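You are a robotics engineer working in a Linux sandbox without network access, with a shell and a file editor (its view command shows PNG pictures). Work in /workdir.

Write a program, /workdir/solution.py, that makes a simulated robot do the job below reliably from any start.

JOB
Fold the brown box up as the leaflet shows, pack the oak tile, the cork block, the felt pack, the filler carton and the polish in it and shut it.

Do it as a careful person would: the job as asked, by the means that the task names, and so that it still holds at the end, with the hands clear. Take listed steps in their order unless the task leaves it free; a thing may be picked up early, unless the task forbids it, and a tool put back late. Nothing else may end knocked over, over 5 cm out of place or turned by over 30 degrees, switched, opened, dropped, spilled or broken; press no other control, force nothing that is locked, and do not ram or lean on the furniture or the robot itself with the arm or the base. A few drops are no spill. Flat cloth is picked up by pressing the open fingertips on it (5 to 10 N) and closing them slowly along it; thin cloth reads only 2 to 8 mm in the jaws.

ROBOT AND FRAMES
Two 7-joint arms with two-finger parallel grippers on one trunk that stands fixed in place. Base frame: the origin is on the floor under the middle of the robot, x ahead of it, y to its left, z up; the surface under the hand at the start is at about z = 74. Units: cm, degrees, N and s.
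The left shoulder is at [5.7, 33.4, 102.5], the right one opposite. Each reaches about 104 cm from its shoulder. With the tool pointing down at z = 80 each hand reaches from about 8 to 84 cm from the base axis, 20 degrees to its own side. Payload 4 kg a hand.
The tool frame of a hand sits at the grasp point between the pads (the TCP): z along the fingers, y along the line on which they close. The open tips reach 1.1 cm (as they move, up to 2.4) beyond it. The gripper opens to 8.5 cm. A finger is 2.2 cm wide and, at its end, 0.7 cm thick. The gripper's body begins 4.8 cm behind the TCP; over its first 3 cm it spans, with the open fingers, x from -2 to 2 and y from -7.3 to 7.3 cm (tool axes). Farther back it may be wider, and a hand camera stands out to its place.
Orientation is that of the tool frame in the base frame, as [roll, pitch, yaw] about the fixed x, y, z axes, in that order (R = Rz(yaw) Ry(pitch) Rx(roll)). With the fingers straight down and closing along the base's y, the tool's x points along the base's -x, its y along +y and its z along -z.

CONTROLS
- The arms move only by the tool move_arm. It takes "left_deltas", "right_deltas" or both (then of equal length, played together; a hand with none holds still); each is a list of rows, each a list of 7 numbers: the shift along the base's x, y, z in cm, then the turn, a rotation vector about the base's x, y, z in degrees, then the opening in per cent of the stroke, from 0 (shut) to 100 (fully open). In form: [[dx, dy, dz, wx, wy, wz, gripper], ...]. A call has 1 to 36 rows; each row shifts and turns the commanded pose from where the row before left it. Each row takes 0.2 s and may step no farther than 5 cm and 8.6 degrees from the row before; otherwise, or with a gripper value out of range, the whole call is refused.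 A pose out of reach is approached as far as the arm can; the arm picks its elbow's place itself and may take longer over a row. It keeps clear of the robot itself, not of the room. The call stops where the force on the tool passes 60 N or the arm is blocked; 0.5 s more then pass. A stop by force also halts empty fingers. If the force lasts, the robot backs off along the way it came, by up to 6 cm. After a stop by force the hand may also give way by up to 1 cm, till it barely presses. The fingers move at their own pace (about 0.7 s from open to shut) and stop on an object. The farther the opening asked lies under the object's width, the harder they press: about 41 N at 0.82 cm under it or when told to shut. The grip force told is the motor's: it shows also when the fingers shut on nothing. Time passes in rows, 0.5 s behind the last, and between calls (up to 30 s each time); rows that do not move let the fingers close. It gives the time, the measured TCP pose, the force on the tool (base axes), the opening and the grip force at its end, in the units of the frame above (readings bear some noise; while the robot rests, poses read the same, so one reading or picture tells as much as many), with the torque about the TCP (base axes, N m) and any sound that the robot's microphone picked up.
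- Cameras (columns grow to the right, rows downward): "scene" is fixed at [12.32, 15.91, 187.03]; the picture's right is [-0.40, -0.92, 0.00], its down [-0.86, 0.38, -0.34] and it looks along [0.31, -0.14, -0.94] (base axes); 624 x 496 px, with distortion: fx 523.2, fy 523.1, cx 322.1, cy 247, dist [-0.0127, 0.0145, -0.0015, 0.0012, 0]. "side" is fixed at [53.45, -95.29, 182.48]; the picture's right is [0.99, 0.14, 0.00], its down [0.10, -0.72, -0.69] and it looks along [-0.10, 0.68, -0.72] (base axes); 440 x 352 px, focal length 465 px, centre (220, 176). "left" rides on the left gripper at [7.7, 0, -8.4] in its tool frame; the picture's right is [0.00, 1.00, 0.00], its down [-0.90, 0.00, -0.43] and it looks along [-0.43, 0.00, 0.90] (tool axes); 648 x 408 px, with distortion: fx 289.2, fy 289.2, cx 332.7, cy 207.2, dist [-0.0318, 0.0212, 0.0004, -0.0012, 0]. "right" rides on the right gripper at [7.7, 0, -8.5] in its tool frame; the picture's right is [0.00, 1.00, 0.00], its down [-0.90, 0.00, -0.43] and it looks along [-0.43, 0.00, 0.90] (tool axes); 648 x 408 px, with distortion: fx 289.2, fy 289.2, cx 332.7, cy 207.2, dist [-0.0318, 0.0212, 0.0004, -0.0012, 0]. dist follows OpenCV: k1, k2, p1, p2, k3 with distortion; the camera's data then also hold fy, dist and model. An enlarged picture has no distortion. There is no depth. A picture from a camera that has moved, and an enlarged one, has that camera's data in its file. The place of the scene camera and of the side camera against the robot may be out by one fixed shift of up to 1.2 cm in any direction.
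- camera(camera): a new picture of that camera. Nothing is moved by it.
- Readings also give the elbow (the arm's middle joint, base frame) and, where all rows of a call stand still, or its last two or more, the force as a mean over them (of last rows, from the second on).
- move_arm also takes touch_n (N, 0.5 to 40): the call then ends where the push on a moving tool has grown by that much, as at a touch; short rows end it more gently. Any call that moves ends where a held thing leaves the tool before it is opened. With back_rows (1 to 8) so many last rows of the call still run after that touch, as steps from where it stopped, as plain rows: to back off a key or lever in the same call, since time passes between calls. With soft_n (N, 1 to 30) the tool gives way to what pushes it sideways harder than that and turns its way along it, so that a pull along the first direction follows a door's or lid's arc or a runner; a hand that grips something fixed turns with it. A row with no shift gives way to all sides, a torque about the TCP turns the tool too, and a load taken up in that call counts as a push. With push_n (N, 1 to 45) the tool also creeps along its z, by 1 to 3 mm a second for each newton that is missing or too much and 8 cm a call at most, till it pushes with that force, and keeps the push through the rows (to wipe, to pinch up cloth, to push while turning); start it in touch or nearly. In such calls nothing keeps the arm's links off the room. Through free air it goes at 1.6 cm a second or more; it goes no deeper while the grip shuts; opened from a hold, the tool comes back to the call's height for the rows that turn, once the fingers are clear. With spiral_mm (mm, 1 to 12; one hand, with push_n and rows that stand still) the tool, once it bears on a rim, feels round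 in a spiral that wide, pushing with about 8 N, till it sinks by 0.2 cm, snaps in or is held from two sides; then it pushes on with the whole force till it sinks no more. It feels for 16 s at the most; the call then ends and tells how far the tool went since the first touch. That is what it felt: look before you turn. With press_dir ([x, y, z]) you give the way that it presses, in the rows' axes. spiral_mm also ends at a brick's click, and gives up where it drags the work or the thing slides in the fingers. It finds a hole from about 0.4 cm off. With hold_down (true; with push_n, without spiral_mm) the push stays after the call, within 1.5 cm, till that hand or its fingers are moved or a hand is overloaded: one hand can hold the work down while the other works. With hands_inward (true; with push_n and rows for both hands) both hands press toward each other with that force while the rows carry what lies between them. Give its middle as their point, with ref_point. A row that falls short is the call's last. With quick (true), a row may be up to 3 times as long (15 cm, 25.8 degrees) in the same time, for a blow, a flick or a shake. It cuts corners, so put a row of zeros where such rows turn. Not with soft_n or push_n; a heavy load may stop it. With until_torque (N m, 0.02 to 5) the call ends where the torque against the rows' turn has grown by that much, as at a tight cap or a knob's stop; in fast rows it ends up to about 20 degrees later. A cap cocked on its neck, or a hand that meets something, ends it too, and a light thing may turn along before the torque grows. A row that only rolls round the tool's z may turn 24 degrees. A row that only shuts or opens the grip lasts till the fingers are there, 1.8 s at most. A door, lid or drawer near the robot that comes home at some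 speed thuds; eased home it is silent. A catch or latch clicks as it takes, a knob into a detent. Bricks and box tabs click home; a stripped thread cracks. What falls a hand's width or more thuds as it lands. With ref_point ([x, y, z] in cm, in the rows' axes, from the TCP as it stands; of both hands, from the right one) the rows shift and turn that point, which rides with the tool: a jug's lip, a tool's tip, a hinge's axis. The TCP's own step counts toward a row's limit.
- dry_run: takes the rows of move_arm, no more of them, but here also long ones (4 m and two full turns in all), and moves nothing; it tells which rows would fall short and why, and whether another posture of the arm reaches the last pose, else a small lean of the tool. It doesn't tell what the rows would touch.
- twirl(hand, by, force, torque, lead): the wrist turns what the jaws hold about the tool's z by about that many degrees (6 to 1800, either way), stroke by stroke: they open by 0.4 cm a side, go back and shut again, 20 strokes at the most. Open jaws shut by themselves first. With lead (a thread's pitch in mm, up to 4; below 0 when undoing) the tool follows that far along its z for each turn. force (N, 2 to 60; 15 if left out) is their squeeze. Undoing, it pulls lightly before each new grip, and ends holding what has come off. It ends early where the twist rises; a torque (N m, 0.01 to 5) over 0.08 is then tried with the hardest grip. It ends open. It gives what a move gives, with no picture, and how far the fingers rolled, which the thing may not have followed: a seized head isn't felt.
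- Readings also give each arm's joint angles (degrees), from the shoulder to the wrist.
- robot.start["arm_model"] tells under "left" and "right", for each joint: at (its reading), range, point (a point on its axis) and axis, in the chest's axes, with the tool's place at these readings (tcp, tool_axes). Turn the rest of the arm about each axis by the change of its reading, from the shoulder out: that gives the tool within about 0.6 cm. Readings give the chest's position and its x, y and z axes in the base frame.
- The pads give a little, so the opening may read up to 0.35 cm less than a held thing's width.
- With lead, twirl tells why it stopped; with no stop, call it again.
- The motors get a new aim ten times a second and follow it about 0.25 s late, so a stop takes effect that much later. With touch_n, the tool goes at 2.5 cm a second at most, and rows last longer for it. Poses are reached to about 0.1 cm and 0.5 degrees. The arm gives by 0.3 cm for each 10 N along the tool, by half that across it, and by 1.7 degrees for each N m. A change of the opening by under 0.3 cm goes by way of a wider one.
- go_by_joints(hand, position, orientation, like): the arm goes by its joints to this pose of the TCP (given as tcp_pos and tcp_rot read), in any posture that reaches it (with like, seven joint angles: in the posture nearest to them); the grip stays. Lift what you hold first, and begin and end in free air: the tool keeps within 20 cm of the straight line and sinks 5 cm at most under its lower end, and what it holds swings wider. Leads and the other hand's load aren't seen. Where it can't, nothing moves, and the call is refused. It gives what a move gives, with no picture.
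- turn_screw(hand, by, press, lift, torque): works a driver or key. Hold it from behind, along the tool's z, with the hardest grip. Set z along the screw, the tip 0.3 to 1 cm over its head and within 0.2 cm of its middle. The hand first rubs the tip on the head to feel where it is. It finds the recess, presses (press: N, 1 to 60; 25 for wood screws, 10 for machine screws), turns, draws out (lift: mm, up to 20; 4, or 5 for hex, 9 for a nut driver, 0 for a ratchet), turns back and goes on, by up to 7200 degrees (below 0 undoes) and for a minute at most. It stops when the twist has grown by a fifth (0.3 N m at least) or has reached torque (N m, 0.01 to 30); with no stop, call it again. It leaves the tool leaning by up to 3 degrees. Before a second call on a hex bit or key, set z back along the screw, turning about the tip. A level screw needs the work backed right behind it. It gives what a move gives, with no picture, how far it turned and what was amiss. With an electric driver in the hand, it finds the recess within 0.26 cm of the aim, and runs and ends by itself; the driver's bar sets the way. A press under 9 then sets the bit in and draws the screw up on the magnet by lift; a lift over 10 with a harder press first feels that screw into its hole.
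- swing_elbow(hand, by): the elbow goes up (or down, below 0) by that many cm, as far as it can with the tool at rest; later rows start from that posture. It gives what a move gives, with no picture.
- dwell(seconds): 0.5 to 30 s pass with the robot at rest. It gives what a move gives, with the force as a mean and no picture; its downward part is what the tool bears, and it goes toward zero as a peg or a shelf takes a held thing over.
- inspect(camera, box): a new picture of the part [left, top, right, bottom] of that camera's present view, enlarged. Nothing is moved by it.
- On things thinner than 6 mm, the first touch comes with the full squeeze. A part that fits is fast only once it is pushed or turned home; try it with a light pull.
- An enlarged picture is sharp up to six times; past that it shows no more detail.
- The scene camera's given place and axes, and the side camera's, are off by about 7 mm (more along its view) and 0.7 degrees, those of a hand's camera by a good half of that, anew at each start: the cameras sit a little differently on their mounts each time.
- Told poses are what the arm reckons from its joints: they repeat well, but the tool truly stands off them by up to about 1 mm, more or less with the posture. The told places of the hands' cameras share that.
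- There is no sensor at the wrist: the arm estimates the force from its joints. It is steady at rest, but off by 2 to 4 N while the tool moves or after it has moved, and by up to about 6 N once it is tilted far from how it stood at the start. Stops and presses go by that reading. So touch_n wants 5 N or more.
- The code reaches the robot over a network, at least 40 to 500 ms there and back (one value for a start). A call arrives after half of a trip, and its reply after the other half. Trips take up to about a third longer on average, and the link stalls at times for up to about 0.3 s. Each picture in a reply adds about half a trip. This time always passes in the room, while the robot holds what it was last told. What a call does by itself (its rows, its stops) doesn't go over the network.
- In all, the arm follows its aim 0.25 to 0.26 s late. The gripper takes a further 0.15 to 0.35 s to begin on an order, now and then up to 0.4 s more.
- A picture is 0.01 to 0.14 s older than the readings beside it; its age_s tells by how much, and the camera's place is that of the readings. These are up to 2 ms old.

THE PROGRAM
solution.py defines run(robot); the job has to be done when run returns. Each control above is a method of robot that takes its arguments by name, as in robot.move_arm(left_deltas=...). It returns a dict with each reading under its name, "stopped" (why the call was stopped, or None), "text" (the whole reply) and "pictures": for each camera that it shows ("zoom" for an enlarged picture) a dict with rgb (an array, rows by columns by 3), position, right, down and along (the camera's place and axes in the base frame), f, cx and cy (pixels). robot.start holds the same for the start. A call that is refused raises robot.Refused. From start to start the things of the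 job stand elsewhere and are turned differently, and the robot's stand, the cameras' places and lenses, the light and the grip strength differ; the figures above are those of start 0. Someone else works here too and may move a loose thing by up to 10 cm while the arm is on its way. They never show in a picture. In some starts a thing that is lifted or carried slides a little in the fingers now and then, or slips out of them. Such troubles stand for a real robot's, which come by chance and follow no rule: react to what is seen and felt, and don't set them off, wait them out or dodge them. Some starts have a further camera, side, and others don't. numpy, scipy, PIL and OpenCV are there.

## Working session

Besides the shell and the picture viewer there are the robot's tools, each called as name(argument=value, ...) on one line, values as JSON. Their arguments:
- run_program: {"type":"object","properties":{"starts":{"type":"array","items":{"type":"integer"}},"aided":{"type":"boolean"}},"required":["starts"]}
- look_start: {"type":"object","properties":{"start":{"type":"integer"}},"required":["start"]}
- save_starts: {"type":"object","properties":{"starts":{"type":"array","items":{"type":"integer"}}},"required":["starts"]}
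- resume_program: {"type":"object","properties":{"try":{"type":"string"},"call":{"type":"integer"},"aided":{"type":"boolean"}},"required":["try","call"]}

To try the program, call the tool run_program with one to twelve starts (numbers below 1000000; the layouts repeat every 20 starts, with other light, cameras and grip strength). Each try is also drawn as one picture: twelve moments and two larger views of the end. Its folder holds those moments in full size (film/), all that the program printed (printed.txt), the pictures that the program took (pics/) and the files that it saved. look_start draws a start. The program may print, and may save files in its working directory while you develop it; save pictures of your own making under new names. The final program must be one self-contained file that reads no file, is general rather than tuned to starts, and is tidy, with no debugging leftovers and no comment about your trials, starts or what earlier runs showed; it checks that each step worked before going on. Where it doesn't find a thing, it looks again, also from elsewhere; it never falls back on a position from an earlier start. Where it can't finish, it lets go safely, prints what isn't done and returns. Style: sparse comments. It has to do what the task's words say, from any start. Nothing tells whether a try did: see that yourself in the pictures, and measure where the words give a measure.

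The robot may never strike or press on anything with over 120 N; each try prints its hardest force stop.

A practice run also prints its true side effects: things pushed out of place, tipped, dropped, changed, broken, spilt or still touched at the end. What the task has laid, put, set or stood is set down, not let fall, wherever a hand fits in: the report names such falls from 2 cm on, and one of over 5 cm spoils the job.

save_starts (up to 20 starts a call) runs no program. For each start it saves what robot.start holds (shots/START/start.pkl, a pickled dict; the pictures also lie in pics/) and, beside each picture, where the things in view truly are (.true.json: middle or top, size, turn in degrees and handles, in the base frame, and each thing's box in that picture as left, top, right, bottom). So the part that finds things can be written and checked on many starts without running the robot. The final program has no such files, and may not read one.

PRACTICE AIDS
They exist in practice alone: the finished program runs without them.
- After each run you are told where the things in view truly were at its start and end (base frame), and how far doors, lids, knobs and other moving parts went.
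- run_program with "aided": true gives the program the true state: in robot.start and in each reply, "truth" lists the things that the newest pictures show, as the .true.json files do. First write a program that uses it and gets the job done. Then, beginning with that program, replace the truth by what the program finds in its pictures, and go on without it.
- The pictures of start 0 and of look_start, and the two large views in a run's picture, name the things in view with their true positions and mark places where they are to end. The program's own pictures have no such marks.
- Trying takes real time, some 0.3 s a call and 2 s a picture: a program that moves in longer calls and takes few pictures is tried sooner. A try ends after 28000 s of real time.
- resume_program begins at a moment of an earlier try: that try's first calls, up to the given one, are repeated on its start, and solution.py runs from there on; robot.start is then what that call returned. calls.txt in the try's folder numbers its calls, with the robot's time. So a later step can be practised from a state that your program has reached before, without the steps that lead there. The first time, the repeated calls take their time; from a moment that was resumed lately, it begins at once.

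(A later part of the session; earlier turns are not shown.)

```bash
cd /workdir && sed -n 1,260p job.py
```

```text
def posed(points, A, opening=0):
    return [(np.array(point, float), A, opening) for point in points]


def holds(hand, u, v):
    """Ways for a shut hand to press the card on the table."""
    leans = grid([-24, -16, -8, 0, 8], OUTWARD[hand] * np.array([0, 8, 16, 24, 30]))
    return [Option(0.015 * lean @ lean, posed([(u, v, CRUISE), (u, v, CARD)], attitude(cam, lean)))
            for cam in (0, 90, 180, 270) for lean in leans]


def on_lid(u, *links, face=CARD / 2):
    """A place on the outer face of the back wall or of the lid; each link is a bend and a length."""
    point, total = np.array([u, WALL_V, CARD / 2]), 0.0
    for bend, length in links:
        total += bend
        ray = cos(total) * V + sin(total) * UP
        point = point + length * ray
    return point + face * np.cross(ray, U)


def with_room(choices):
    if choices[0].room < -0.8:
        raise Trouble('there is no room for the hand')
    return choices


class Job(Bench):
    """The steps of the job. Each raises Trouble unless it has worked."""

    def __init__(self, robot):
        super().__init__(robot)
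        self.room_in_front = 8
        self.missed_grasps = 0

    def press_point(self, holder, push):
        spot, A, _ = holder.poses[1]
        give = self.give(holder.hand) @ push
        return spot - sole(A) * UP + give / max(1, np.linalg.norm(give) / MOST_GIVE), A

    def hold_down(self, holder, push, first=None, second=None):
        """Puts the holding hand down in two moves, which the other hand may share."""
        spot, A = self.press_point(holder, np.zeros(3))
        self.move({holder.hand: [(spot + 0.8 * UP, A)], **(first or {})})
        way = [self.press_point(holder, -2 * UP), self.press_point(holder, push)]
        self.move({holder.hand: way, **(second or {})}, step=0.8)

    def slide(self, holder, shift):
        """Draws what is under the holding hand along the table."""
        self.hold_down(holder, -10 * UP)
        self.move({holder.hand: [self.aimed(holder.hand) + shift]}, step=0.8)
        self.rise()
        self.look()

    def make_room(self, plan, out):
        """Takes the hands to an edge of the card, sliding the card away from whatever lies too close to that edge."""
        work, holder = self.take_places(plan)
        if work.room < 0.1:
            self.slide(holder, -2.5 * out)
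            work, holder = self.take_places(plan)
        return work, holder

    def press_on(self, hand, goal, way, most):
        """Makes up for the arm's give until the tips are level with the goal along that way."""
        for _ in range(4):
            short = (goal - self.tip(hand)) @ way
            if short < 0.07 or -self.force(hand) @ way > most:
                break
            self.move({hand: [self.aimed(hand) + min(1.2 * short, 0.6) * way]})

    def check_bends(self, expected, slack):
        self.rise()
        self.look(expected)
        for name, bend in expected.items():
            if self.bends[name] < bend - slack:
                raise Trouble(f'the {name} is bent by only {self.bends[name]:.0f} degrees')

    def lift_edge(self, work, holder, hinge, out, width, angle, push, heave):
        """Presses the finger tips against a flat panel's edge and takes it up by friction."""
        hand, A = work.hand, work.poses[0][1]
        lead = at_height(leading_point(A, -out), sole(A))
        edge = hinge + width * out - lead
        C = self.give(hand)
        grounded = edge - (0.15 + 4 * C[2, 2]) * UP
        self.hold_down(holder, 0.45 * push * out - 40 * UP,
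                       {hand: [(edge + 0.7 * out + 0.8 * UP, A)]}, {hand: [grounded + 0.7 * out]})
        if self.tip(hand)[2] < edge[2] - 0.22:
            # The finger is beyond the table's edge.
            grounded = edge + 0.08 * UP
        way = [grounded + 0.7 * out, grounded - 0.5 * out, grounded - 0.1 * out - C @ (push * out)]
        self.move({hand: way}, step=0.7, rest=1)
        arc, lengths = [], np.append(np.arange(-0.15, 1, 0.2), np.arange(1.1, np.radians(angle) * width + 0.25, 0.5))
        for a in np.degrees(lengths / width):
            ray, normal = cos(a) * out + sin(a) * UP, cos(a) * UP - sin(a) * out
            arc.append(hinge + (width - 0.1) * ray - lead + C @ (heave * np.clip(a / 6, 0, 1) * normal - push * ray))
        self.move({hand: arc}, rest=1)

    def fold_panel(self, name, width, places, hold_spot, angle, seconds):
        """Lifts a flat panel at one of the places along it, and bends it so far that it stays up when it has sprung back."""
        _, out, crease, _ = PANELS[name]
        along = np.abs(np.cross(UP, out))
        options = []
        for place, flip, inward, aside in grid(places, [0, 180], range(0, 21, 4), range(-21, 22, 7)):
            hinge = crease * out + place * along
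            points = [hinge + reach * out + z * UP for reach, z in ((width + 1.8, 7), (width + 1.8, 0), (1, 3.5), (-2, 1))]
            options.append(Option(0.3 * abs(place - np.mean(places)) + 0.6 * inward + 0.03 * inward ** 2 + 0.02 * aside ** 2,
                                  posed(points, attitude(bearing(out) + flip, aside * along - inward * out)), hinge))

        def helps(hand, hinge):
            return holds(hand, *hold_spot(hinge @ along + 2 * OUTWARD[hand]))
        work, holder = self.make_room(lambda: self.plan(dict.fromkeys(HANDS, options), helps), out)
        hand, hinge, A = work.hand, work.detail, work.poses[0][1]
        if self.bends[name] < 20:
            self.lift_edge(work, holder, hinge, out, width, 48, 18, 5)
        else:
            self.hold_down(holder, 7 * out - 40 * UP)
        C = self.give(hand)
        shank = -unit((A[:, 2] @ out) * out + A[2, 2] * UP)

        def carrying(bend, push=0.0, heave=0.0):
            """The tips' place while the panel lies on the side of the fingers."""
            ray, normal = cos(bend) * out + sin(bend) * UP, cos(bend) * UP - sin(bend) * out
            edge = hinge + CARD / 2 * (UP - normal) + width * ray
            touch = edge - 1.1 * (shank if shank @ normal > 0 else ray)
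            return touch - leading_point(A, -out) + C @ (heave * normal - push * ray)
        low = at_height(carrying(16) + 0.5 * out, 0.2 - sole(A))
        way = [(self.tip(hand), A), carrying(45) + 0.9 * out + UP, low + 1.5 * UP + 0.3 * out, low]
        way += [carrying(a, np.interp(a, [45, 90], [6, 0]), np.interp(a, [20, 35, 130], [1, 5, 7]))
                for a in np.linspace(21, angle, 10)]
        self.move({hand: way}, step=1.8)
        until = self.last['time_s'] + seconds
        self.press_on(hand, carrying(angle), cos(angle) * UP - sin(angle) * out, 32)
        self.wait_until(until)
        self.move({hand: [carrying(a) for a in np.linspace(angle, 0.5 * angle, 5)[1:]] + [carrying(0.5 * angle) + out]})

    def fold_side(self, side):
        name = SIDES[side] + ' side'
        self.fold_panel(name, WALL, (-7, -3.5, 0, 3.5, 7), lambda v: (-5 * side, np.clip(v, -8, 8)), 154, 7)
        self.bends.update({f'{SIDES[side]} {end} ear': -40 for end in ('front', 'back')})
        self.check_bends({name: 90}, 15)

    def fold_wing(self, side):
        name = SIDES[side] + ' wing'
        self.fold_panel(name, WING, (22.5, 27, 31.5), lambda v: (-4.5 * side, np.clip(v, 19, 31)), 156, 7)
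        self.check_bends({name: 94}, 14)

    def fold_flap(self):
        self.fold_panel('flap', FLAP, (-6, -3, 0, 3, 6), lambda u: (0.5 * u, 18), 100, 0)
        self.check_bends({'flap': 51}, 20)

    def fold_ear(self, side, end):
        """Sweeps an ear round its crease, into the box."""
        def sweep(A):
            start = np.array([side * (15.8 + 4 * max(0, side * A[0, 2])), end * 12.4, 2.3])
            way = [at_height(start, 6), start]
            for a in np.linspace(-8, 162, 11):
                ray, normal = cos(a) * end * V - sin(a) * side * U, -sin(a) * end * V - cos(a) * side * U
                # The rising finger keeps the ear's lower edge out of the slots in the floor.
                height = np.interp(a, [5, 60, 115, 160], [1.8, 2.2, 3.7, 2.7])
                hinge = np.array([side * (SIDE_U + CARD), end * EAR_V, height])
                stout = max((PAD @ A.T @ normal).max(), 1.4 * abs(A[:, 1] @ normal)) + abs(A[:, 2] @ normal)
                way.append(hinge + 4.3 * ray - (stout + CARD / 2) * normal + A[:, 2])
            return posed(way + [way[-1] + 3.2 * ray], A)
        options = [Option(0.01 * (inward ** 2 + aside ** 2) + 2 * excess(inward, 0.5 * aside),
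                          sweep(attitude(cam, [-side * inward, end * aside])))
                   for cam, inward, aside in grid(range(0, 360, 90), range(0, 29, 4), [8, 16, 24, 32])]
        works = {hand: [option._replace(cost=option.cost + 20 * (OUTWARD[hand] != end)) for option in options]
                 for hand in HANDS}
        work, holder = self.take_places(lambda: self.plan(
            works, lambda hand, _: holds(hand, -6 * side, 3 * end) if OUTWARD[hand] == end else holds(hand, 0, -6 * end)))
        self.hold_down(holder, -28 * UP, {work.hand: work.poses[:2]})
        if self.move({work.hand: work.poses[2:-1]}, rest=14, touch_n=16):
            raise Trouble('the ear has caught on something')
        self.move({work.hand: work.poses[-1:]})
        self.check_bends({f'{SIDES[side]} {"back" if end > 0 else "front"} ear': 90}, 28)

    def raise_front(self):
        """Raises the front wall and bends the inner wall over the ears."""
        options = [Option(0.6 * abs(u) + 0.02 * aside ** 2,
                          posed([(u, -23, CRUISE), (u, -22.9, 0), (u, -12, 9), (u, -8, 5)], attitude(cam, [aside, 0])), u)
                   for u, cam, aside in grid([0, -2.5, 2.5, -5.65, 5.65, -8.6, 8.6], [90, 270], [-15, -8, 0, 8])]
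        work, holder = self.make_room(lambda: self.plan({'right': options}, lambda hand, u: holds(hand, 0.55 * u, 6)), -V)
        hand, u, A = work.hand, work.detail, work.poses[0][1]
        hinge, width = np.array([u + leading_point(A, V)[0], -WALL_V, 0]), INNER_EDGE - WALL_V + CARD * (4 < abs(u) < 7.3)
        if self.bends['front wall'] < 15:
            self.lift_edge(work, holder, hinge, -V, width, 33, 11, 2.5)
            self.wait_until(self.last['time_s'] + 2.5)
        else:
            self.hold_down(holder, -5 * V - 40 * UP)

        def pushing(wall, curl, reach=4.2):
            """The tips' place at that reach from the wall's top crease; a short reach makes that crease take the bend."""
            top = hinge + CARD / 2 * UP + WALL * (sin(wall) * UP - cos(wall) * V)
            ray = sin(wall + curl) * UP - cos(wall + curl) * V
            touch = top + (5.3 * ray - 1.2 * UP if wall + curl < 90 else reach * ray) - CARD / 2 * np.cross(ray, U)
            return touch - leading_point(A, V if wall + curl <= 180 else -V)
        low = np.array([u, -WALL_V - width - 1.7, 0.05 - sole(A)])
        self.move({hand: [(self.tip(hand), A), self.tip(hand) - 1.5 * V + UP, low + 4 * UP, low + 0.5 * UP, low]})
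        stages = [(8, 22), (20, 36), (35, 40), (52, 42), (68, 44, 3.6),
                  (80, 52, 3), (85, 70, 3), (86, 92, 5.3), (88, 107, 3.5)]
        self.move({hand: [low + V] + [pushing(*stage) for stage in stages]}, step=0.9, rest=15)
        self.rise([hand], 12)
        self.check_bends({'front wall': 51, 'wall top': 60}, 26)

    def lock_front(self):
        """Rolls the front wall with one finger on either side of it, pinches the roll flat and presses the tabs home."""
        def inner_pad(A, v, z, opening, tilt=0):
            spin = turn(tilt * U)
            return np.array([0, v, z - sole(A)]) - spin @ [0, opening / 2, shortening(opening)], spin @ A, opening
        stages = [(v, z, 5.8)
                  for v, z in ((-16, 12), (-16, 7.8), (-12.7, 7.8), (-9.9, 7.9), (-8.2, 6.8), (-7.2, 5.2), (-7.2, 3))]
        if self.failed:
            # A wall that is curled already has to be raised by the outer finger.
            stages = [(v, z, 8.5, 40) for v, z in ((-14.5, 12.5), (-14.5, 6.8), (-12.5, 6.3), (-9.5, 6.3), (-8.3, 6.6))]
            stages += [(-7.6, 7.2, 7.5, 40), (-7, 7.2, 6, 40), (-6.9, 5.6, 5, 28), (-7, 3.9, 4.4, 10)]
        stages += [(-7.4, 2, 4), (-8.2, 1, 2.8)]
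        options = [Option(0.02 * aside ** 2, [inner_pad(attitude(cam, [aside, 0]), *stage) for stage in stages])
                   for cam, aside in grid([0, 180], [-15, -8, 0])]
        work, holder = self.take_places(lambda: self.plan({'right': options}, lambda hand, _: holds(hand, 0, 6)))
        hand, A = work.hand, work.poses[-1][1]
        pad = partial(inner_pad, A)
        self.hold_down(holder, -5 * V - 40 * UP, {hand: work.poses[:2]})
        for pose in work.poses[2:]:
            self.persist({hand: [pose]}, step=1.0)

        def pinch(pull):
            """Tells whether the roll is flat. A slight lift keeps the tabs from jamming on the floor."""
            self.persist({hand: [pad(-10.3 - pull, self.tip(hand)[2] + sole(A) + 0.15 + 0.2 * pull, 0)]}, rest=3)
            return self.reading(hand, 'width') < 1.3
        for _ in range(3):
            flat = any(map(pinch, (0.0, 0.5, 1.0, 1.5)))
            self.persist({hand: [pad(-8.8, 1, 3)]}, rest=3)
            if flat:
                break
        self.persist({hand: [pad(-8.8, 7, 3)]})
        if not flat:
            raise Trouble('the roll does not go flat')
        top = np.array([0, -10.2, WALL + CARD - sole(A)])
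        self.move({hand: [(top + 1.5 * UP, A, 0)]}, rest=2)
        for push in (25, 35, 45):
            self.move({hand: [top, top - self.give(hand) @ (push * UP)]}, step=0.8, rest=8)
            if self.clicks >= 2:
                break
        self.bends.update(LOCKED)
        self.check_bends({'front wall': 90}, 10)
        if not self.clicks:
            raise Trouble('the tabs have not clicked')
        self.bends.update(LOCKED)
        self.fast.update(LOCKED)

    def raise_back(self):
        """Pinches the flap and draws the lid up taut, so that the back wall's crease takes the bend."""
        def pinching(u, A, angle, opening=0):
            lid = min(0.35 * angle, 13.0)
            A = turn(0.19 * angle * U) @ A
            return on_lid(u, (angle - lid, WALL), (lid, LID), face=0) - 1.4 * A[:, 2], A, opening
        options = []
        for u, cam, aside in grid([0, -5], [0, 180], range(-30, 1, 6)):
```

```bash
cd /workdir && sed -n 260,500p job.py
```

```text
        for u, cam, aside in grid([0, -5], [0, 180], range(-30, 1, 6)):
            A = attitude(cam, [aside, 0])
            poses = [pinching(u, A, *stage) for stage in ((0, 7), (60, 0), (105, 0))]
            options.append(Option(0.01 * aside ** 2 + 0.1 * abs(u), posed([at_height(poses[0][0], 7)], A, 7) + poses, u))
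        work, holder = self.take_places(lambda: self.plan({'left': options}, lambda hand, u: holds(hand, 0.5 * u, 0)))
        hand, pose = work.hand, partial(pinching, work.detail, work.poses[0][1])
        self.hold_down(holder, -32 * UP, {hand: [pose(0, 7)]})
        self.move({hand: [pose(0, opening) for opening in (5.1, 3.4, 1.7, 0)]}, rest=4)
        if not self.grips(hand):
            raise Trouble('the flap is not between the fingers')
        C = self.give(hand)
        way = [(p + C @ (4 * unit((p - WALL_V * V) * [0, 1, 1])), A) for p, A, _ in map(pose, np.linspace(0, 105, 11))]
        self.move({hand: way}, step=2.0, rest=25)
        self.move({hand: [pose(angle) for angle in (92, 80, 68)]})
        p, A, _ = pose(66)
        self.move({hand: [(p, A, 6)] * 4 + [p - 5 * A[:, 2]]})
        self.bends.update({'flap': 34, 'lid': -2})
        self.check_bends({'back wall': 30}, 15)

    def grasps(self, hand, name, shift=0 * UP):
        """Ways to take a thing across its width and to set it into its place, leaning about the line between the pads."""
        pose, size, lie = self.things[name]
        centre, yaw = at_height(self.to_box(pose), lie[2]) + shift, pose[2] - self.pose[2]
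        slope = turn(turn(yaw * UP) @ at_height(lie, 0))
        *slot, slot_yaw = SLOTS[name]
        width, options = size[1], []
        for cam, lean, flip, room in grid(yaw + np.arange(0, 360, 30 if name == ROUND else 90 if size[0] == width else 180),
                                          range(-36, 37, 9), [0, 180], [2.2, 1.2]):
            A, B = (attitude(way, lean * heading(way)) for way in (cam, slot_yaw + flip))
            above = (0.3 - sole(A)) * UP
            take = centre + slope @ (above + shortening(width) * A[:, 2])
            put = np.append(slot, CARD) + above + shortening(width) * B[:, 2]
            poses = posed([take + 6 * slope @ UP, take], slope @ A, width + room)
            poses += posed([put + 7 * UP, put], B, width + 0.7)
            cost = 0.03 * lean ** 2 + 12 * (2.2 - room) + excess(0, OUTWARD[hand] * centre[1])
            options.append(Option(cost, poses, len(options)))
        return options

    def uncover(self):
        """Draws the box off what may lie under its raised lid, into the room that the front wall has left."""
        if self.room_in_front:
            works = {hand: holds(hand, 0, 8) for hand in HANDS}
            holder, _ = self.take_places(lambda: self.plan_alone(works, self.obstacles()))
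            shift, self.room_in_front = -self.room_in_front * V, 0
            self.slide(holder, shift)

    def free_up(self, name):
        """Slides a thing that cannot be taken where it lies to where it can."""
        top, height, obstacles = self.top(name, 0), self.things[name].size[2], self.obstacles(but=name)
        tree = cKDTree(obstacles)

        def cost(shift):
            way = [top + s * self.axes @ shift for s in (0.5, 1)]
            foot = way[1] - height * UP
            ground = max(sum(view.read(view.likeness[kind], foot).mean() for kind in ('table', 'card', name))
                         for view in self.views)
            grasp = min(self.rank(hand, self.grasps(hand, name, shift), obstacles)[0].cost for hand in HANDS)
            return (np.linalg.norm(shift) + grasp + 200 * excess(1, tree.query(way)[0].min()) + 300 * excess(0.8, ground)
                    + 100 * self.under_lid(name, shift))
        shift = min((length * heading(way) for length, way in grid([3, 6, 11], range(0, 360, 45))), key=cost)
        middle = self.to_box(top.mean(0))
        # The raised lid sinks to the table under the finger.
        spot = at_height(middle, min(middle[2], CARD + height)) if middle[1] > WALL_V else middle
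        options = [Option(0.01 * lean @ lean, posed([middle + 4 * UP, spot, spot + shift], attitude(cam, lean)))
                   for cam in range(0, 360, 90) for lean in grid(range(-36, 13, 12), range(-24, 25, 12))]
        choices = self.plan_alone(dict.fromkeys(HANDS, options), obstacles)
        self.go_to(with_room(choices))
        if not self.look():
            self.slide(choices[0], shift)

    def pick_up(self, name):
        def plan():
            return self.plan_alone({hand: self.grasps(hand, name) for hand in HANDS}, self.obstacles(but=name))
        if not (name in self.things or self.seek(name)) or self.under_lid(name):
            self.uncover()
        if name not in self.things:
            raise Trouble('it is not to be seen')
        work = plan()[0]
        if work.cost > 75 or work.room < 0.1 or self.under_lid(name) or self.missed_grasps > 1:
            self.missed_grasps = 0
            self.free_up(name)
        work, helper = self.take_places(lambda: with_room(plan()))
        if self.under_lid(name):
            raise Trouble('it lies under the lid')
        work = work._replace(poses=self.grasps(work.hand, name)[work.detail].poses)
        hand, (over, take, _, _), size = work.hand, work.poses, self.things.pop(name).size
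        if name not in self.in_sight:
            raise Trouble('it is no longer there')
        self.missed_grasps += 1
        self.move({hand: [over, take[0] + 2.5 * unit(over[0] - take[0])]}, step=2.0)
        self.move({hand: [take]}, step=0.5, touch_n=10)
        if self.tip(hand)[2] > take[0][2] + 0.7:
            raise Trouble('the fingers have met something on their way down')
        self.move({hand: [(self.aimed(hand), None, size[1] - 0.7)]}, rest=3)
        if not self.grips(hand) or self.reading(hand, 'width') > size[1] + 0.25:
            self.move({hand: [(self.aimed(hand), None, take[2])]}, rest=3)
            raise Trouble('it is not squarely and alone between the fingers')
        self.missed_grasps = 0
        return size, work, helper

    def slid(self, name, size, work):
        """How far the held thing lies off the middle of the pads, beyond what its place has room for."""
        put, A, _ = work.poses[3]
        view = next(view for view in self.views if view.camera == work.hand)
        middle = at_height(SLOTS[name], CARD) + self.tip(work.hand) - put
        pose = at_height(self.to_base(middle), self.pose[2] + SLOTS[name][2])
        pose, score = locate_thing(view, view.likeness[name], name, size, pose, 0, middle[2])
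        along = unit(at_height(A[:, 0], 0))
        offset = (score > 0.5) * (self.to_box(pose) - middle) @ along
        return (offset - np.clip(offset, -0.6, 0.6)) * along

    def put_in(self, name, size, work, helper):
        hand, (_, _, above, (put, A, opening)) = work.hand, work.poses
        self.reach({hand: Goal(*above[:2], self.opening[hand], work.swivel),
                    helper.hand: Goal(*helper.poses[0], helper.swivel)})
        self.look()
        put = put - self.slid(name, size, work)
        self.move({hand: [at_height(put, above[0][2]), (put + 3 * UP, A)]}, step=2.0)
        if not self.grips(hand):
            raise Slip('it has slipped from the fingers')
        self.move({hand: [put - 0.3 * UP]}, step=0.4, touch_n=7)
        self.move({hand: [(self.tip(hand), None, opening)]}, rest=3)
        self.move({hand: [self.aimed(hand) - 3 * A[:, 2]]})
        self.rise([hand], 12)
        self.things[name] = Thing(at_height(self.to_base(put), self.pose[2] + SLOTS[name][2]), size, CARD * UP)
        self.astray.discard(name)

    def in_place(self, name):
        return name in self.things and np.abs(self.to_box(self.things[name].pose) - SLOTS[name])[:2].max() < 1.2

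    def pack(self, name):
        self.put_in(name, *self.pick_up(name))
        self.look({'back wall': 30})
        if not (name in self.in_sight or self.seek(name)) or not self.in_place(name):
            raise Trouble('it is not in its place')

    def check_packing(self):
        for name in SIZES:
            if not self.in_place(name):
                self.pack(name)
        self.things.clear()

    def shut_lid(self):
        """Swings the lid over, pushes its flap in behind the front wall and presses the lid home."""
        if self.failed:
            self.look({'lid': 60, 'back wall': 87, 'flap': 60})
        low = np.clip(self.bends['back wall'] + 0.8 * self.bends['lid'] - 15, 8, 30)

        def sweep(u, A):
            way = [on_lid(u, (wall, WALL), (0, LID)) + 2.8 * A[:, 2] for wall in np.linspace(low, 48, 4)]
            stages = (54, 6, 17.5), (72, 4, 16), (84, 6, 9), (92, 12, 7.5), (92, 25, 6.2), (92, 40, 5.2), (93, 55, 5.2)
            way += [on_lid(u, (wall, WALL), (lid, s)) for wall, lid, s in stages]
            return np.maximum(np.array([way[0] + 4 * V] + way) - leading_point(A, -V), [-np.inf, -np.inf, 1.5])

        def tucks(hand, u):
            on_wall = [(u / 2, -10.9, CRUISE), (u / 2, -10.9, WALL - 0.53)]
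            return [Option(0.02 * aside ** 2, posed(on_wall, attitude(270, [aside, -33]))
                           + posed([(u / 2, -17.5, 4.5)], attitude(270, [aside, 0]))) for aside in (0, -6, -12)]
        options = []
        for u, aside in grid([0, -3, -6], range(-24, 1, 6)):
            A = attitude(90, [aside, 35])
            options.append(Option(0.03 * aside ** 2 + abs(u), posed([*sweep(u, A), (u, -3, 6)], A), u))
        work, helper = self.take_places(lambda: self.plan({'left': options}, tucks))
        u, A, (before, B, _) = work.detail, work.poses[0][1], helper.poses[2]

        def pressing(lid, s, push):
            return on_lid(u, (92, WALL), (lid, s)) - leading_point(A, V) - self.give('left') @ (push * UP)
        self.hold_down(helper, -20 * UP)
        self.move({'left': work.poses[:-1]}, step=2.0)
        p = self.tip('right')
        self.move({'right': [p, p + UP, before + 2.5 * UP, (before, B)]})
        self.move({'left': [pressing(lid, 3, 6) for lid in (62, 72)]}, step=0.5)
        C, D = self.give('left'), self.give('right')
        backstop, top = self.aimed('left'), np.array([before[0], -10.2, WALL + CARD - sole(B)])
        self.move({'right': [before + 1.5 * V]})
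        idle = self.force('right')
        stages = (2, -3.3, -0.7), (4, -2.3, 0.6), (7, 0, 0.6)
        self.move({'left': [backstop - C @ (push * V) for push, _, _ in stages],
                   'right': [top + [0, v, z] + D @ (push * V) for push, v, z in stages]}, step=0.4, rest=2)
        if (idle - self.force('right')) @ V < 3 and self.bends['lid'] < 75:
            raise Trouble('the finger has missed the flap')
        guide = top + D @ (4 * V - 20 * UP)
        self.move({'right': [guide]}, step=0.6)
        p = self.tip('left')
        self.move({'left': [p, p + 2 * UP, pressing(56, 14, 0)]})
        for lid, lean in ((68, 0), (72, 5), (75, 10), (78, 12), (81, 12)):
            self.move({'left': [pressing(lid, 14, 5)], 'right': [(guide, turn(lean * U) @ B)]}, step=0.8)
        p = self.tip('right')
        self.move({'right': [p, p + 0.5 * UP - 0.6 * V, p + UP - 3 * V]}, step=1.0)
        self.move({'left': [pressing(87.5, 14.3, 4)]}, step=0.8, rest=30)
        self.bends.update({'back wall': 90, 'lid': 90, 'flap': 90})
        self.rise(height=16)
        self.go_to_lookouts(-90)
        self.check_bends({'lid': 90}, 8)

    def steps(self):
        return {'fold the near side up': partial(self.fold_side, -1),
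                'fold the far side up': partial(self.fold_side, 1),
                'fold the far front ear in': partial(self.fold_ear, 1, -1),
                'fold the near front ear in': partial(self.fold_ear, -1, -1),
                'fold the far back ear in': partial(self.fold_ear, 1, 1),
                'fold the near back ear in': partial(self.fold_ear, -1, 1),
                'raise the front wall': self.raise_front,
                'lock the front wall': self.lock_front,
                'fold the near wing up': partial(self.fold_wing, -1),
                'fold the far wing up': partial(self.fold_wing, 1),
                'fold the flap up': self.fold_flap,
                'raise the back wall': self.raise_back,
                **{'pack the ' + name: partial(self.pack, name) for name in SIZES},
                'check the packing': self.check_packing,
                'shut the lid': self.shut_lid}

    def attempt(self, title, step):
        self.failed = []
        for tries in range(7):
            try:
                if tries:
                    self.look()
                step()
                return True
            except Trouble as trouble:
                print(f'Could not {title}: {trouble}')
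                self.failed += self.chosen
                self.let_go()
        return False


def run(robot):
    job = Job(robot)
    steps = {'find the box': job.survey, **job.steps()}
    for title, step in list(steps.items()):
        if not job.attempt(title, step):
            print('Not done: ' + ', '.join(steps))
            return
        del steps[title]
    print('The box is folded, packed and shut.')
```

```bash
cd /workdir && cat rig.py && cat dev.py && cat extra.py && cat my/extra_resume.py && cat my/t30.py && cat looks.py
```

```text
TIP, TIP_TO_WRIST, STROKE = 2.4, 33.4, 8.5
UPPER_ARM, FOREARM, REACH = 42.1, 31.4, 71.0
JOINT_STIFFNESS, TOOL_STIFFNESS, MOST_GIVE = 1e5, 30.0, 3.3
EASY_JOINTS = np.array([[-150, 12, -150, 0, -150, 22, -152], [150, 115, 150, 137, 150, 108, 152]])
SWIVELS = {32: 0, 52: 4, 12: 4, -12: 10}
CRUISE = 9.0
PAD = grid([-1.1, 1.1], [-0.72, 0.72], [0])
# Spheres round the shut hand: place from the finger tips in tool axes, radius, and the share of the opening that moves it.
HAND_SHAPE = np.array([[x, side * y, z, r, side / 2] for side in (-1, 1) for x, y, z, r in (
    (0.55, 0.35, -0.5, 0.6), (-0.55, 0.35, -0.5, 0.6), (0.45, 0.7, -1.6, 0.8), (-0.45, 0.7, -1.6, 0.8),
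    (0, 0.8, -3.3, 1.4), (0, 1.5, -5.6, 2))] + [
    [0, 4, -9, 2.5, 0], [0, -4, -9, 2.5, 0], [0, 0, -11, 4, 0], [7.7, 0, -11.5, 2.6, 0], [0, 0, -16, 4.4, 0],
    [5.5, 2.8, -18.5, 2.8, 0], [5.5, -2.8, -18.5, 2.8, 0], [0, 0, -22, 4.6, 0], [0, 0, -28, 4.8, 0], [0, 0, -33.4, 5.8, 0]])

Goal = namedtuple('Goal', 'tip attitude opening swivel')


def attitude(cam, lean=(0.0, 0.0)):
    """Fingers down, the camera toward the heading cam, the wrist leaning by the level vector lean (degrees)."""
    x = heading(cam)
    return turn([-lean[1], lean[0], 0]) @ np.column_stack([x, [x[1], -x[0], 0], -UP])


def leading_point(A, way):
    """The lowest point of the pads' edge that leads when they go that way."""
    corners = PAD @ A.T
    a, b = corners[np.argsort(corners @ way)[2:]]
    share = np.clip(0.5 + (a[2] - b[2]) / 0.3, 0, 1)
    return a + share * (b - a)


def sole(A):
    return (PAD @ A.T)[:, 2].min()


def shortening(opening):
    """How far the finger tips draw back from their shut place at that opening."""
    return 5.69 - np.sqrt(5.715 ** 2 - (opening / 2 - 0.55) ** 2)


def gap(a, b):
    """The least room between two sets of spheres."""
    apart = np.linalg.norm(a[..., :, None, :3] - b[..., None, :, :3], axis=-1)
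    return (apart - a[..., :, None, 3] - b[..., None, :, 3]).min()


class Arm:
    """An arm's geometry. Its swivel is the elbow's angle round the line from shoulder to wrist, from up to outward."""

    def __init__(self, hand, start):
        self.shoulder = np.array(start['arm_model'][hand]['point'][0]) * [1, 1, 0] + start['chest position']
        self.mirror = np.array([1, OUTWARD[hand], 1])

    def elbow_axes(self, wrist):
        line = unit(wrist - self.shoulder)
        out = unit(np.cross(UP, line))
        return line, np.cross(line, out), self.mirror[1] * out

    def swivel(self, elbow, wrist):
        return bearing([axis @ (elbow - self.shoulder) for axis in self.elbow_axes(wrist)[1:]])

    def compliance(self, elbow, wrist, tip):
        """How far the finger tips give, in cm per newton."""
        upper = unit(elbow - self.shoulder)
        axes = [UP, unit(np.cross(UP, upper)), upper, unit(np.cross(upper, wrist - elbow))]
        J = np.cross(axes, [tip - self.shoulder] * 3 + [tip - elbow])
        return J.T @ J / JOINT_STIFFNESS + np.eye(3) / TOOL_STIFFNESS

    def posture(self, tip, R, opening, swivel):
        """The joint angles, their strain (0 is easy) and the spheres round the arm, at a pose or at an array of poses."""
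        opening, swivel = np.asarray(opening, float)[..., None], np.asarray(swivel, float)[..., None]
        wrist = tip - TIP_TO_WRIST * R[..., 2]
        stretch = np.linalg.norm(wrist - self.shoulder, axis=-1)
        line, up, out = self.elbow_axes(wrist)
        along = np.minimum((stretch ** 2 + UPPER_ARM ** 2 - FOREARM ** 2) / (2 * stretch), UPPER_ARM - 0.01)[..., None]
        elbow = self.shoulder + along * line + np.sqrt(UPPER_ARM ** 2 - along ** 2) * (cos(swivel) * up + sin(swivel) * out)
        joints, (x, y, z) = [], np.eye(3)
        for link in unit([elbow - self.shoulder, wrist - elbow, R[..., 2]]) * self.mirror:
            joints += [np.arctan2(dot(link, y), dot(link, x)), np.arccos(dot(link, z))]
            y, z = unit(np.cross(z, link)), link
            x = np.cross(y, z)
        back = -R[..., 0] * self.mirror
        joints = np.degrees(np.stack([-joints[0], *joints[1:], np.arctan2(dot(back, y), dot(back, x))], -1))
        cramp = np.abs(joints - np.clip(joints, *EASY_JOINTS)).sum(-1)
        strain = 30 * excess(stretch, REACH) + excess(stretch, REACH - 5) + 4 * cramp
        moves = HAND_SHAPE[:, 4]
        local = HAND_SHAPE[:, :3] + (opening * moves)[..., None] * V - (shortening(opening) * (moves != 0))[..., None] * UP
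        links = np.stack([elbow + s * (end - elbow) for end in (wrist, self.shoulder) for s in (0.0, 0.25, 0.5, 0.75)], -2)
        centres = np.concatenate([tip[..., None, :] + local @ np.swapaxes(R, -1, -2), links], -2)
        radii = np.broadcast_to(np.append(HAND_SHAPE[:, 3], [5.8] * 8), centres.shape[:-1])
        return joints, strain, np.concatenate([centres, radii[..., None]], -1)


class Rig:
    """Both hands, moved by the point of their shut finger tips in the frame of the box."""

    def __init__(self, robot):
        self.robot = robot
        self.last = robot.start
        self.arm = {hand: Arm(hand, robot.start) for hand in HANDS}
        self.aim = {hand: self.measured(hand) for hand in HANDS}
        self.opening = dict.fromkeys(HANDS, STROKE)
        self.pose = np.array([52.0, -5.0, 0.0])
        self.clicks = 0

    @property
    def axes(self):
        return turn(self.pose[2] * UP)

    def to_base(self, p):
        return at_height(self.pose, TABLE) + np.asarray(p, float) @ self.axes.T

    def to_box(self, p):
        return (p - at_height(self.pose, TABLE)) @ self.axes

    def reading(self, hand, name):
        return np.array(self.last[f'{hand}_{name}'], float)

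    def measured(self, hand):
        return self.reading(hand, 'tcp_pos'), Rot.from_euler('xyz', self.reading(hand, 'tcp_rot'), degrees=True).as_matrix()

    def limb(self, hand):
        """The elbow, the wrist and the finger tips in the base frame."""
        p, R = self.measured(hand)
        return self.reading(hand, 'elbow'), p + (TIP - TIP_TO_WRIST) * R[:, 2], p + TIP * R[:, 2]

    def tip(self, hand):
        return self.to_box(self.limb(hand)[2])

    def aimed(self, hand):
        p, R = self.aim[hand]
        return self.to_box(p + TIP * R[:, 2])

    def att(self, hand):
        return self.axes.T @ self.aim[hand][1]

    def swivel(self, hand):
        return self.arm[hand].swivel(*self.limb(hand)[:2])

    def force(self, hand):
        return self.reading(hand, 'wrist_force') @ self.axes

    def give(self, hand):
        return self.axes.T @ self.arm[hand].compliance(*self.limb(hand)) @ self.axes

    def grips(self, hand):
        return self.reading(hand, 'gripper_force') > 6 and self.reading(hand, 'width') > 0.12

    def posture(self, hand, tip, A, opening, swivel):
        return self.arm[hand].posture(self.to_base(tip), self.axes @ A, opening, swivel)

    def call(self, control, **arguments):
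        try:
            reply = getattr(self.robot, control)(**arguments)
        except self.robot.Refused as refusal:
            raise Trouble(f'{control} was refused: {refusal}') from refusal
        self.clicks += str(reply.get('heard')).count('click')
        if 'left_tcp_pos' in reply:
            self.last = reply
        return reply

    def move(self, ways, step=3.0, rest=0, **options):
        """Runs each hand through its waypoints (tip, attitude, opening), of which the last two may be left out.

        Tells whether a touch has ended the move.
        """
        rows = {hand: [] for hand in ways}
        now = {hand: (*self.aim[hand], self.opening[hand]) for hand in ways}
        for i in range(max(map(len, ways.values())) + rest):
            legs, count = {}, 1
            for hand, way in ways.items():
                point = way[min(i, len(way) - 1)]
                tip, A, opening = ((point if isinstance(point, tuple) else (point,)) + (None, None))[:3]
                p0, R0, opening0 = now[hand]
                R = R0 if A is None else self.axes @ A
                opening = opening0 if opening is None else float(np.clip(opening, 0, STROKE))
                now[hand] = self.to_base(tip) - TIP * R[:, 2], R, opening
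                shift, spin = now[hand][0] - p0, rotvec(R @ R0.T)
                count = max(count, int(np.ceil(max(np.linalg.norm(shift) / step, np.linalg.norm(spin) / 8.4))))
                legs[hand] = np.append(shift, spin)
            for hand in ways:
                rows[hand] += [(legs[hand] / count).round(6).tolist() + [100 * now[hand][2] / STROKE]] * count
        for k in range(0, max(map(len, rows.values())), 36):
            part = {hand: rows[hand][k:k + 36] for hand in ways}
            reply = self.call('move_arm', **{hand + '_deltas': part[hand] for hand in ways}, **options)
            self.opening.update({hand: part[hand][-1][6] * STROKE / 100 for hand in ways})
            if reply['stopped'] or any('out of reach' in key for key in reply):
                self.aim.update({hand: self.measured(hand) for hand in (HANDS if reply['stopped'] else ways)})
                if 'left the tool' in str(reply['stopped']):
                    raise Slip('it has slipped from the fingers')
                if reply['stopped'] and 'touch_n' in options:
                    return True
                raise Trouble(reply['stopped'] or 'a place is out of reach')
        self.aim.update({hand: now[hand][:2] for hand in ways})
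        return False

    def persist(self, ways, **options):
        """Moves with card between the fingers, and goes on where the robot takes the card's giving way for a lost grip."""
        ends = {hand: ways.get(hand, [(self.aimed(hand), self.att(hand))])[-1:] for hand in HANDS}
        for ways in (ways, ends, ends):
            with suppress(Slip):
                return self.move(ways, **options)

    def wait_until(self, moment):
        if moment - self.last['time_s'] > 0.5:
            self.call('dwell', seconds=moment - self.last['time_s'])

    def go_by_joints(self, hand, tip, A, swivel):
        R = self.axes @ A
        p = self.to_base(tip) - TIP * R[:, 2]
        self.call('go_by_joints', hand=hand, position=p.tolist(), like=self.posture(hand, tip, A, 0, swivel)[0].tolist(),
                  orientation=Rot.from_matrix(R).as_euler('xyz', degrees=True).tolist())
        self.aim[hand] = p, R

    def set_elbow(self, hand, swivel):
        """Swings the elbow round in stages, so that the tool hardly leaves its place."""
        now = self.swivel(hand)
        if abs(swivel - now) > 12:
            for stage in np.linspace(now, swivel, int(abs(swivel - now) / 32) + 2)[1:]:
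                self.go_by_joints(hand, self.aimed(hand), self.att(hand), stage)

    def unwind(self, hand):
        """Takes the arm to a high posture with all its joints far from their limits."""
        ahead = self.to_box(self.arm[hand].shoulder + [40, 0, 2])
        self.go_by_joints(hand, ahead, self.axes.T @ attitude(-90 * OUTWARD[hand]), 0)

    def rise(self, hands=HANDS, height=CRUISE):
        low = [hand for hand in hands if self.aimed(hand)[2] < height - 0.5]
        if low:
            self.move({hand: [self.tip(hand), at_height(self.tip(hand), height)] for hand in low}, step=4.0)


# ---- development harness ----
import pickle, base64, traceback, time, sys
def fmt(x):
    if isinstance(x, np.ndarray) and x.shape == (3, 3):
        w = rotvec_between(UP, -x[:, 2]); return f"A({bearing((turn(-w) @ x)[:, 0]):.0f};{w[1]:.0f},{-w[0]:.0f})"
    if isinstance(x, np.ndarray): return str(np.round(x, 1).tolist()).replace(' ', '').replace('.0,', ',').replace('.0]', ']')
    if isinstance(x, (tuple, list)): return '(' + ' '.join(map(fmt, x)) + ')'
    if isinstance(x, float): return f'{x:.1f}'
    return str(x)
def panel(n):
    n = n[10:].replace('left', 'near').replace('right', 'far').replace('lid wing', 'wing').replace('lid flap', 'flap').replace('side wall', 'side')
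    return n
def abbr(n): return {'far wing': 'Fw', 'near wing': 'Nw', 'flap': 'flap', 'lid': 'lid'}.get(n) or ''.join(w[0] for w in n.replace('near', 'N').replace('far', 'F').split())
LINES = []
def log(s, loud=False):
    LINES.append(s)
    if loud or LOUD: print(s)
LOUD = False
class Spy:
    def __init__(self, robot):
        self.robot, self.start, self.Refused = robot, robot.start, robot.Refused
        self.n = CALL0; self.truth = {x['name']: x for x in robot.start.get('truth', [])}; self.g = None; self.shown = {}
    def __getattr__(self, name):
        f = getattr(self.robot, name)
        def call(**kw):
            self.n += 1
            r = f(**kw)
            self.truth.update({x['name']: x for x in r.get('truth', [])})
            for k, v in r.items():
                if 'out of reach' in k: log(f'SHORT #{self.n} {k[:5]} {v} {r[k.split()[0].split("_")[0] + "_joint angles"]}', True)
                if k == 'heard': log(f'SOUND #{self.n} {v}')
            if r.get('stopped'): log(f'STOP #{self.n} ' + r['stopped'][:150])
            return r
        return call
def true_pose(g):
    b = g.robot.truth['brown box']; return np.array(b['centre'][:2] + [b['yaw']])
def true_thing(g, n):
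    b = g.robot.truth[n]; return np.array(b['centre'][:2] + [b['yaw'] + 90 * (n == 'oak tile')])
def say(g, tag, hands):
    s = f" #{g.robot.n} t{g.last['time_s']:.0f} {tag} "
    for h in hands:
        s += f"{h[0]}:{fmt(g.tip(h))} F{fmt(np.round(g.force(h)))} " + (f"w{g.last[h + '_width']:.2f}/{g.last[h + '_gripper_force']:.0f} " if g.last[h + '_width'] > .1 else '')
    for n, x in g.robot.truth.items():
        if n == 'brown box':
            v = np.append(g.to_box(x['centre'])[:2], [x['yaw'] - g.pose[2], x['tilt']])
            if np.abs(v - g.robot.shown.get(n, 9)).max() > .15: s += f"box{fmt(v)} "; g.robot.shown[n] = v
        if 'now' in x and n.startswith('brown') and abs(x['now'] - g.robot.shown.get(n, 0)) > 1.5:
            s += f"{abbr(panel(n))}={x['now']:.0f} "; g.robot.shown[n] = x['now']
    log(s)
def patch(cls, name):
    def deco(f):
        old = getattr(cls, name); setattr(cls, name, lambda self, *a, **k: f(self, partial(old, self), *a, **k))
    return deco
SLOW = []
@patch(Rig, 'move')
def _(g, old, ways, step=3.0, rest=0, **o):
    tag = sys._getframe(2).f_code.co_name; n = max(map(len, ways.values()))
    try:
        if (tag, n) not in SLOW: return old(ways, step, rest, **o)
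        for i in range(n):
            old({h: [w[min(i, len(w) - 1)]] for h, w in ways.items()}, step, rest if i == n - 1 else 0, **o); say(g, f' s{i}', ways)
    finally: say(g, tag, ways)
@patch(Rig, 'set_elbow')
def _(g, old, hand, swivel):
    if abs(g.swivel(hand) - swivel) > 12: log(f' elbow {hand} {g.swivel(hand):.0f}->{swivel} q{fmt(g.reading(hand, "joint angles").round())}')
    old(hand, swivel)
@patch(Bench, 'plan')
def _(g, old, *a):
    r = old(*a)
    log(' plan ' + ' + '.join(f'{c.hand[0]} c{c.cost:.0f} {fmt(c.poses[0][0])}{fmt(c.poses[0][1])} sw{c.swivel} r{min(c.room, 9):.1f}' for c in r) + f' gap{gap(r[0].spheres, r[1].spheres):.1f}')
    return r
def seen(g, tag):
    T = g.robot.truth; s = f' {tag} #{g.robot.n} '
    if 'brown box' in T:
        s += 'err' + fmt(g.pose - true_pose(g)); now = {panel(n): x['now'] for n, x in T.items() if 'now' in x}
        s += ''.join(f' {abbr(n)}={b:.0f}/{now[n]:.0f}' for n, b in g.bends.items() if n in now and abs(b - now[n]) > 3)
        for n, t in g.things.items():
            if n in T:
                e = t.pose - true_thing(g, n); e[2] = wrap(e[2], 90 if n == 'felt pack' else 180) * (n != ROUND)
                if n in g.astray: s += f" {n[:3]}@{fmt(g.to_box(T[n]['centre']))}t{T[n]['tilt']}e{fmt(placed(propped(t.size[2] / 2 * UP[None], t.lie), t.pose)[0] - T[n]['centre'])}y{e[2]:.0f}{fmt(t.lie)}h{t.size[2]}"
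                elif np.abs(e / [.45, .45, 4]).max() > 1: s += f' {n[:3]}{fmt(e)}'
    else: s += fmt(g.pose) + ''.join(f' {abbr(n)}={b:.0f}' for n, b in g.bends.items() if b) + ''.join(f' {n[:3]}{fmt(g.to_box(t.pose)[:2])}' for n, t in g.things.items())
    log(s + ''.join(f' no-{n[:3]}' for n in g.things if n not in g.in_sight))
@patch(Bench, 'look')
def _(g, old, *a, **k):
    r = old(*a, **k); seen(g, 'MOVED' if r else 'look'); return r
SAVED = {}
LOOKS = []
@patch(Bench, 'take_views')
def _(g, old):
    old(); LOOKS.append((g.robot.n, state(g), pickle.dumps(g.robot.truth)))
@patch(Job, 'slid')
def _(g, old, name, size, work):
    r = old(name, size, work); t = g.robot.truth.get(name)
    log(f' slid {fmt(r)}' + (f" true {fmt(g.to_box(t['centre']) - at_height(SLOTS[name], CARD + SIZES[name][2] / 2) - g.tip(work.hand) + work.poses[3][0])} tilt {t['tilt']}" if t else ''))
    return r
def state(g): return pickle.dumps({k: ({n: tuple(t) for n, t in v.items()} if k == 'things' else v) for k, v in g.__dict__.items() if k not in ('robot', 'last', 'arm', 'views', 'former_views', 'chosen', 'failed')})
def run(robot):
    spy = Spy(robot); g = Job(spy)
    if STATE:
        g.__dict__.update(pickle.loads(base64.b64decode(STATE))); g.things = {n: Thing(*t) for n, t in g.things.items()}
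    steps = list({'find the box': g.survey, **g.steps()}.items())
    try:
        for k, (title, step) in list(enumerate(steps))[FIRST:LAST + 1]:
            SAVED[k] = (spy.n, state(g)); log(f'== {k} {title} #{spy.n} t{g.last.get("time_s", 0):.0f}')
            if not g.attempt(title, step): log('FAILED ' + title, True); break
            if k == 0: seen(g, 'survey'); log(' offsets ' + ' '.join(c + fmt(o) for c, o in g.offsets.items()))
        else:
            SAVED[k + 1] = (spy.n, state(g)); log(f'DONE #{spy.n} t{g.last["time_s"]:.0f} cpu{time.process_time():.0f}', True)
    except Exception as e:
        log(traceback.format_exc()); log(f'CRASH {e!r} line {traceback.extract_tb(e.__traceback__)[-1].lineno}', True)
    finally:
        pickle.dump(SAVED, open('saved.pkl', 'wb')); pickle.dump(LOOKS, open('looks.pkl', 'wb')); open('log.txt', 'w').write('\n'.join(LINES) + '\n')
@patch(Bench, 'let_go')
def _(g, old):
    log(f'TROUBLE #{g.robot.n} {sys.exc_info()[1]}'); old()
_init = Bench.__init__
def init(g, robot):
    robot.start = dict(robot.start, pictures={c: p for c, p in robot.start['pictures'].items() if c != 'side'}); _init(g, robot)
    RNG[:] = [np.random.default_rng(int(np.asarray(robot.start['pictures']['scene']['rgb'], int).sum()) if robot.start['pictures'] else 0)]
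Bench.__init__ = init
RNG, CARRY, DROPPED = [], [], set()
@patch(Job, 'put_in')
def _(g, old, name, size, work, helper):
    far = np.linalg.norm((g.tip(work.hand) - work.poses[2][0])[:2])
    CARRY[:] = [name, work.hand, max(0, far - RNG[0].uniform(3, 23)), work.poses[2][0]]
    try: return old(name, size, work, helper)
    finally: CARRY.clear()
@patch(Rig, 'call')
def _(g, old, control, **a):
    if CARRY and CARRY[0] not in DROPPED and control == 'move_arm' and CARRY[1] + '_deltas' in a:
        name, hand, left, goal = CARRY; rows = np.array(a[hand + '_deltas'])
        near = np.linalg.norm((g.tip(hand) + np.cumsum(rows[:, :3], 0) @ g.axes - goal)[:, :2], axis=1) < left + 1
        if near.any():
            k = max(0, near.argmax() - 2); rows[k:, 6] = np.minimum(100, rows[k:, 6] + 20); a[hand + '_deltas'] = rows.tolist()
            old(control, **{key: v[:k + 3] if key.endswith('deltas') else v for key, v in a.items()})
            g.aim.update({h: g.measured(h) for h in HANDS}); DROPPED.add(name)
            old('dwell', seconds=2); old('camera', camera='scene'); old('camera', camera=hand); t = g.robot.truth[name]
            log(f"DROP #{g.robot.n} {name[:4]} {fmt(g.to_box(t['centre']))} tilt {t['tilt']:.0f}", True)
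            raise Slip('x')
    return old(control, **a)
@patch(Job, 'check_packing')
def _(g, old):
    old(); log('PACKED ' + ' '.join(fmt(g.to_box(g.robot.truth[n]['centre']) - at_height(SLOTS[n], 0)) for n in SIZES), True)
@patch(Job, 'attempt')
def _(g, old, title, step):
    if not SLOW:
        SLOW.append(0); g.aim = {h: g.measured(h) for h in HANDS}; g.opening = {h: float(g.reading(h, 'width')) for h in HANDS}; g.things.pop(title[9:]); g.former_views = []; g.look()
    return old(title, step)
exec(open('my/off.py').read()); exec(open('rig.py').read()+open('plan.py').read())
name='cork block'
for d in sorted(glob.glob('runs/054_*'))+['runs/058_start1018','runs/058_start67']:
    run=d[5:]; L=all_looks(run); ns=sorted(L); k=stepcalls(run)[14]; i=[j for j,n in enumerate(ns) if n>k][0]; n=ns[i]
    S,T=L[n]; S2=L[ns[i+1]][0]; g=Bench.__new__(Bench); g.__dict__.update(S); g.pose,g.bends=S2['pose'],S2['bends']; g.views=views(run,n,S); t=T[name]; out=[]
    for size in ((6.8,4.2,1.9),(6.3,4.1,1.9)):
        s=max(g.flat_sightings(name,Thing(S['things'][name][0],size,0*UP),13),key=lambda s:s.merit)
        out.append(f"{s.fitness:.2f} {(at_height(s.thing.pose[:2]-t['centre'][:2],0)@turn(t['yaw']*UP))[:2].round(2)}")
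    print(run,n,*out)
# looks.py run cols scale call[:cams]...  -> my/m.png with the pictures of the look that ended at that call
import sys,glob,os
from mont import mont
def pics(run):
    run=sorted(glob.glob(f'runs/{run}*'))[-1]
    fs=sorted((f for f in glob.glob(run+'/pics/*.png') if not os.path.basename(f).startswith('000')),key=lambda f:int(os.path.basename(f).split('_')[0]))
    ns=[int(l.split()[0]) for l in open(run+'/calls.txt') if l.split()[-1] in('camera','inspect')]
    return dict(zip(ns[-len(fs):],fs))
def look(run,n):
    p=pics(run); out=[]
    while n in p and len(out)<4: out.insert(0,p[n]); n-=1
    return out
if __name__=='__main__':
    fs=[]
    for a in sys.argv[4:]:
        n,_,c=a.partition(':'); fs+=[f for f in look(sys.argv[1],int(n)) if not c or any(f.endswith(x+'.png') for x in c.split(','))]
    mont(fs,'my/m.png',int(sys.argv[2]),float(sys.argv[3]))
```

```bash
cd /workdir && cat lifts.py; for d in runs/061_* runs/059_* runs/055_* runs/054_* runs/058_*; do echo -n "$d: "; grep -h "TROUBLE" $d/log.txt | grep -v " x$\|slipped" | cut -c9-60 | tr '\n' '|'; echo; done | cut -c1-220
```

```text
import sys,glob,re
for f in sorted(glob.glob(f'runs/{sys.argv[1]}*/log.txt')):
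    L=open(f).read().split('\n'); step=plan=''
    for i,l in enumerate(L):
        if l.startswith('=='): step=l.split()[1]
        if l.startswith(' plan'): plan=l.split()[1]+re.search(r'A\(.*?\)',l).group()
        if ' lift_edge ' in l and ' lift_edge ' in L[i+1]:
            F=lambda x: re.findall(r'F(\[.*?\])',x); ang=lambda x: ' '.join(re.findall(r'\w+=-?\d+',x))
            rest=[x for x in L[i+2:i+12] if ' fold_panel ' in x or ' press_on ' in x]
            print(f[9:-8],step,plan,'hold',*F(L[i-1]),'in',F(l)[0],re.search(r',(-?[\d.]+)\] F',l).group(1),'up',F(L[i+1])[0],ang(L[i+1]),'|',*[re.sub(r' ?\w\we=-?\d+','',ang(x)) for x in rest],F(rest[-2])[0] if rest else '')
runs/061_start1000: 
runs/061_start1001: #204 the fingers have met something on their way dow|
runs/061_start1003: 
runs/061_start1006: #109 the front wall is bent by only 0 degrees|
runs/061_start1008: 
runs/061_start1010: #111 the front wall is bent by only 0 degrees|#187 the far wing is bent by only 4 degrees|#402 it is no longer there|
runs/061_start1015: #149 the near wing is bent by only 0 degrees|#341 it is no longer there|#376 a place is out of reach|#403 it is not to be seen|#430 it is not to be seen|#458 it is not to be seen|#485 it is not to be 
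runs/061_start1017: #153 the near wing is bent by only 0 degrees|
runs/059_start1002: #241 a place is out of reach|#247 a place is out of reach|
runs/059_start1005: #235 it is not to be seen|#265 it is not to be seen|#296 it is not to be seen|#370 the box is not to be seen|#400 it is not to be seen|
runs/059_start1009: #346 it is not to be seen|#375 it is not to be seen|#403 it is not to be seen|#432 it is not to be seen|#461 it is not to be seen|#490 it is not to be seen|
runs/059_start1011: 
runs/059_start1013: #334 it is not in its place|#453 it is not to be seen|#480 it is not to be seen|#507 it is not to be seen|#534 it is not to be seen|#561 it is not to be seen|#588 it is not to be seen|
runs/059_start1016: 
runs/059_start64: #285 it is not squarely and alone between the finger|#326 it is not squarely and alone between the finger|
runs/059_start67: #280 the fingers have met something on their way dow|#297 the fingers have met something on their way dow|#314 the fingers have met something on their way dow|#330 the fingers have met something on thei
runs/055_start60: 
runs/055_start61: 
runs/055_start62: 
runs/055_start63: 
runs/055_start64: 
runs/055_start65: 
runs/055_start66: 
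runs/055_start67: 
runs/055_start68: 
runs/055_start69: 
runs/054_start45: #124 the front wall is bent by only 0 degrees|
runs/054_start46: 
runs/054_start52: #171 the near wing is bent by only 0 degrees|
runs/054_start54: 
runs/058_start1011: #271 it is no longer there|#297 the fingers have met something on their way dow|#327 it is not squarely and alone between the finger|#346 it is not squarely and alone between the finger|
runs/058_start1018: 
runs/058_start64: #304 the fingers have met something on their way dow|#340 it is not squarely and alone between the finger|#377 it is not squarely and alone between the finger|#402 it is not to be seen|
runs/058_start67: #325 it is not squarely and alone between the finger|#403 the fingers have met something on their way dow|#438 it is not squarely and alone between the finger|grep: runs/055_start60/log.txt: No such file or directory
grep: runs/055_start61/log.txt: No such file or directory
grep: runs/055_start62/log.txt: No such file or directory
grep: runs/055_start63/log.txt: No such file or directory
grep: runs/055_start64/log.txt: No such file or directory
grep: runs/055_start65/log.txt: No such file or directory
grep: runs/055_start66/log.txt: No such file or directory
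grep: runs/055_start67/log.txt: No such file or directory
grep: runs/055_start68/log.txt: No such file or directory
grep: runs/055_start69/log.txt: No such file or directory
```

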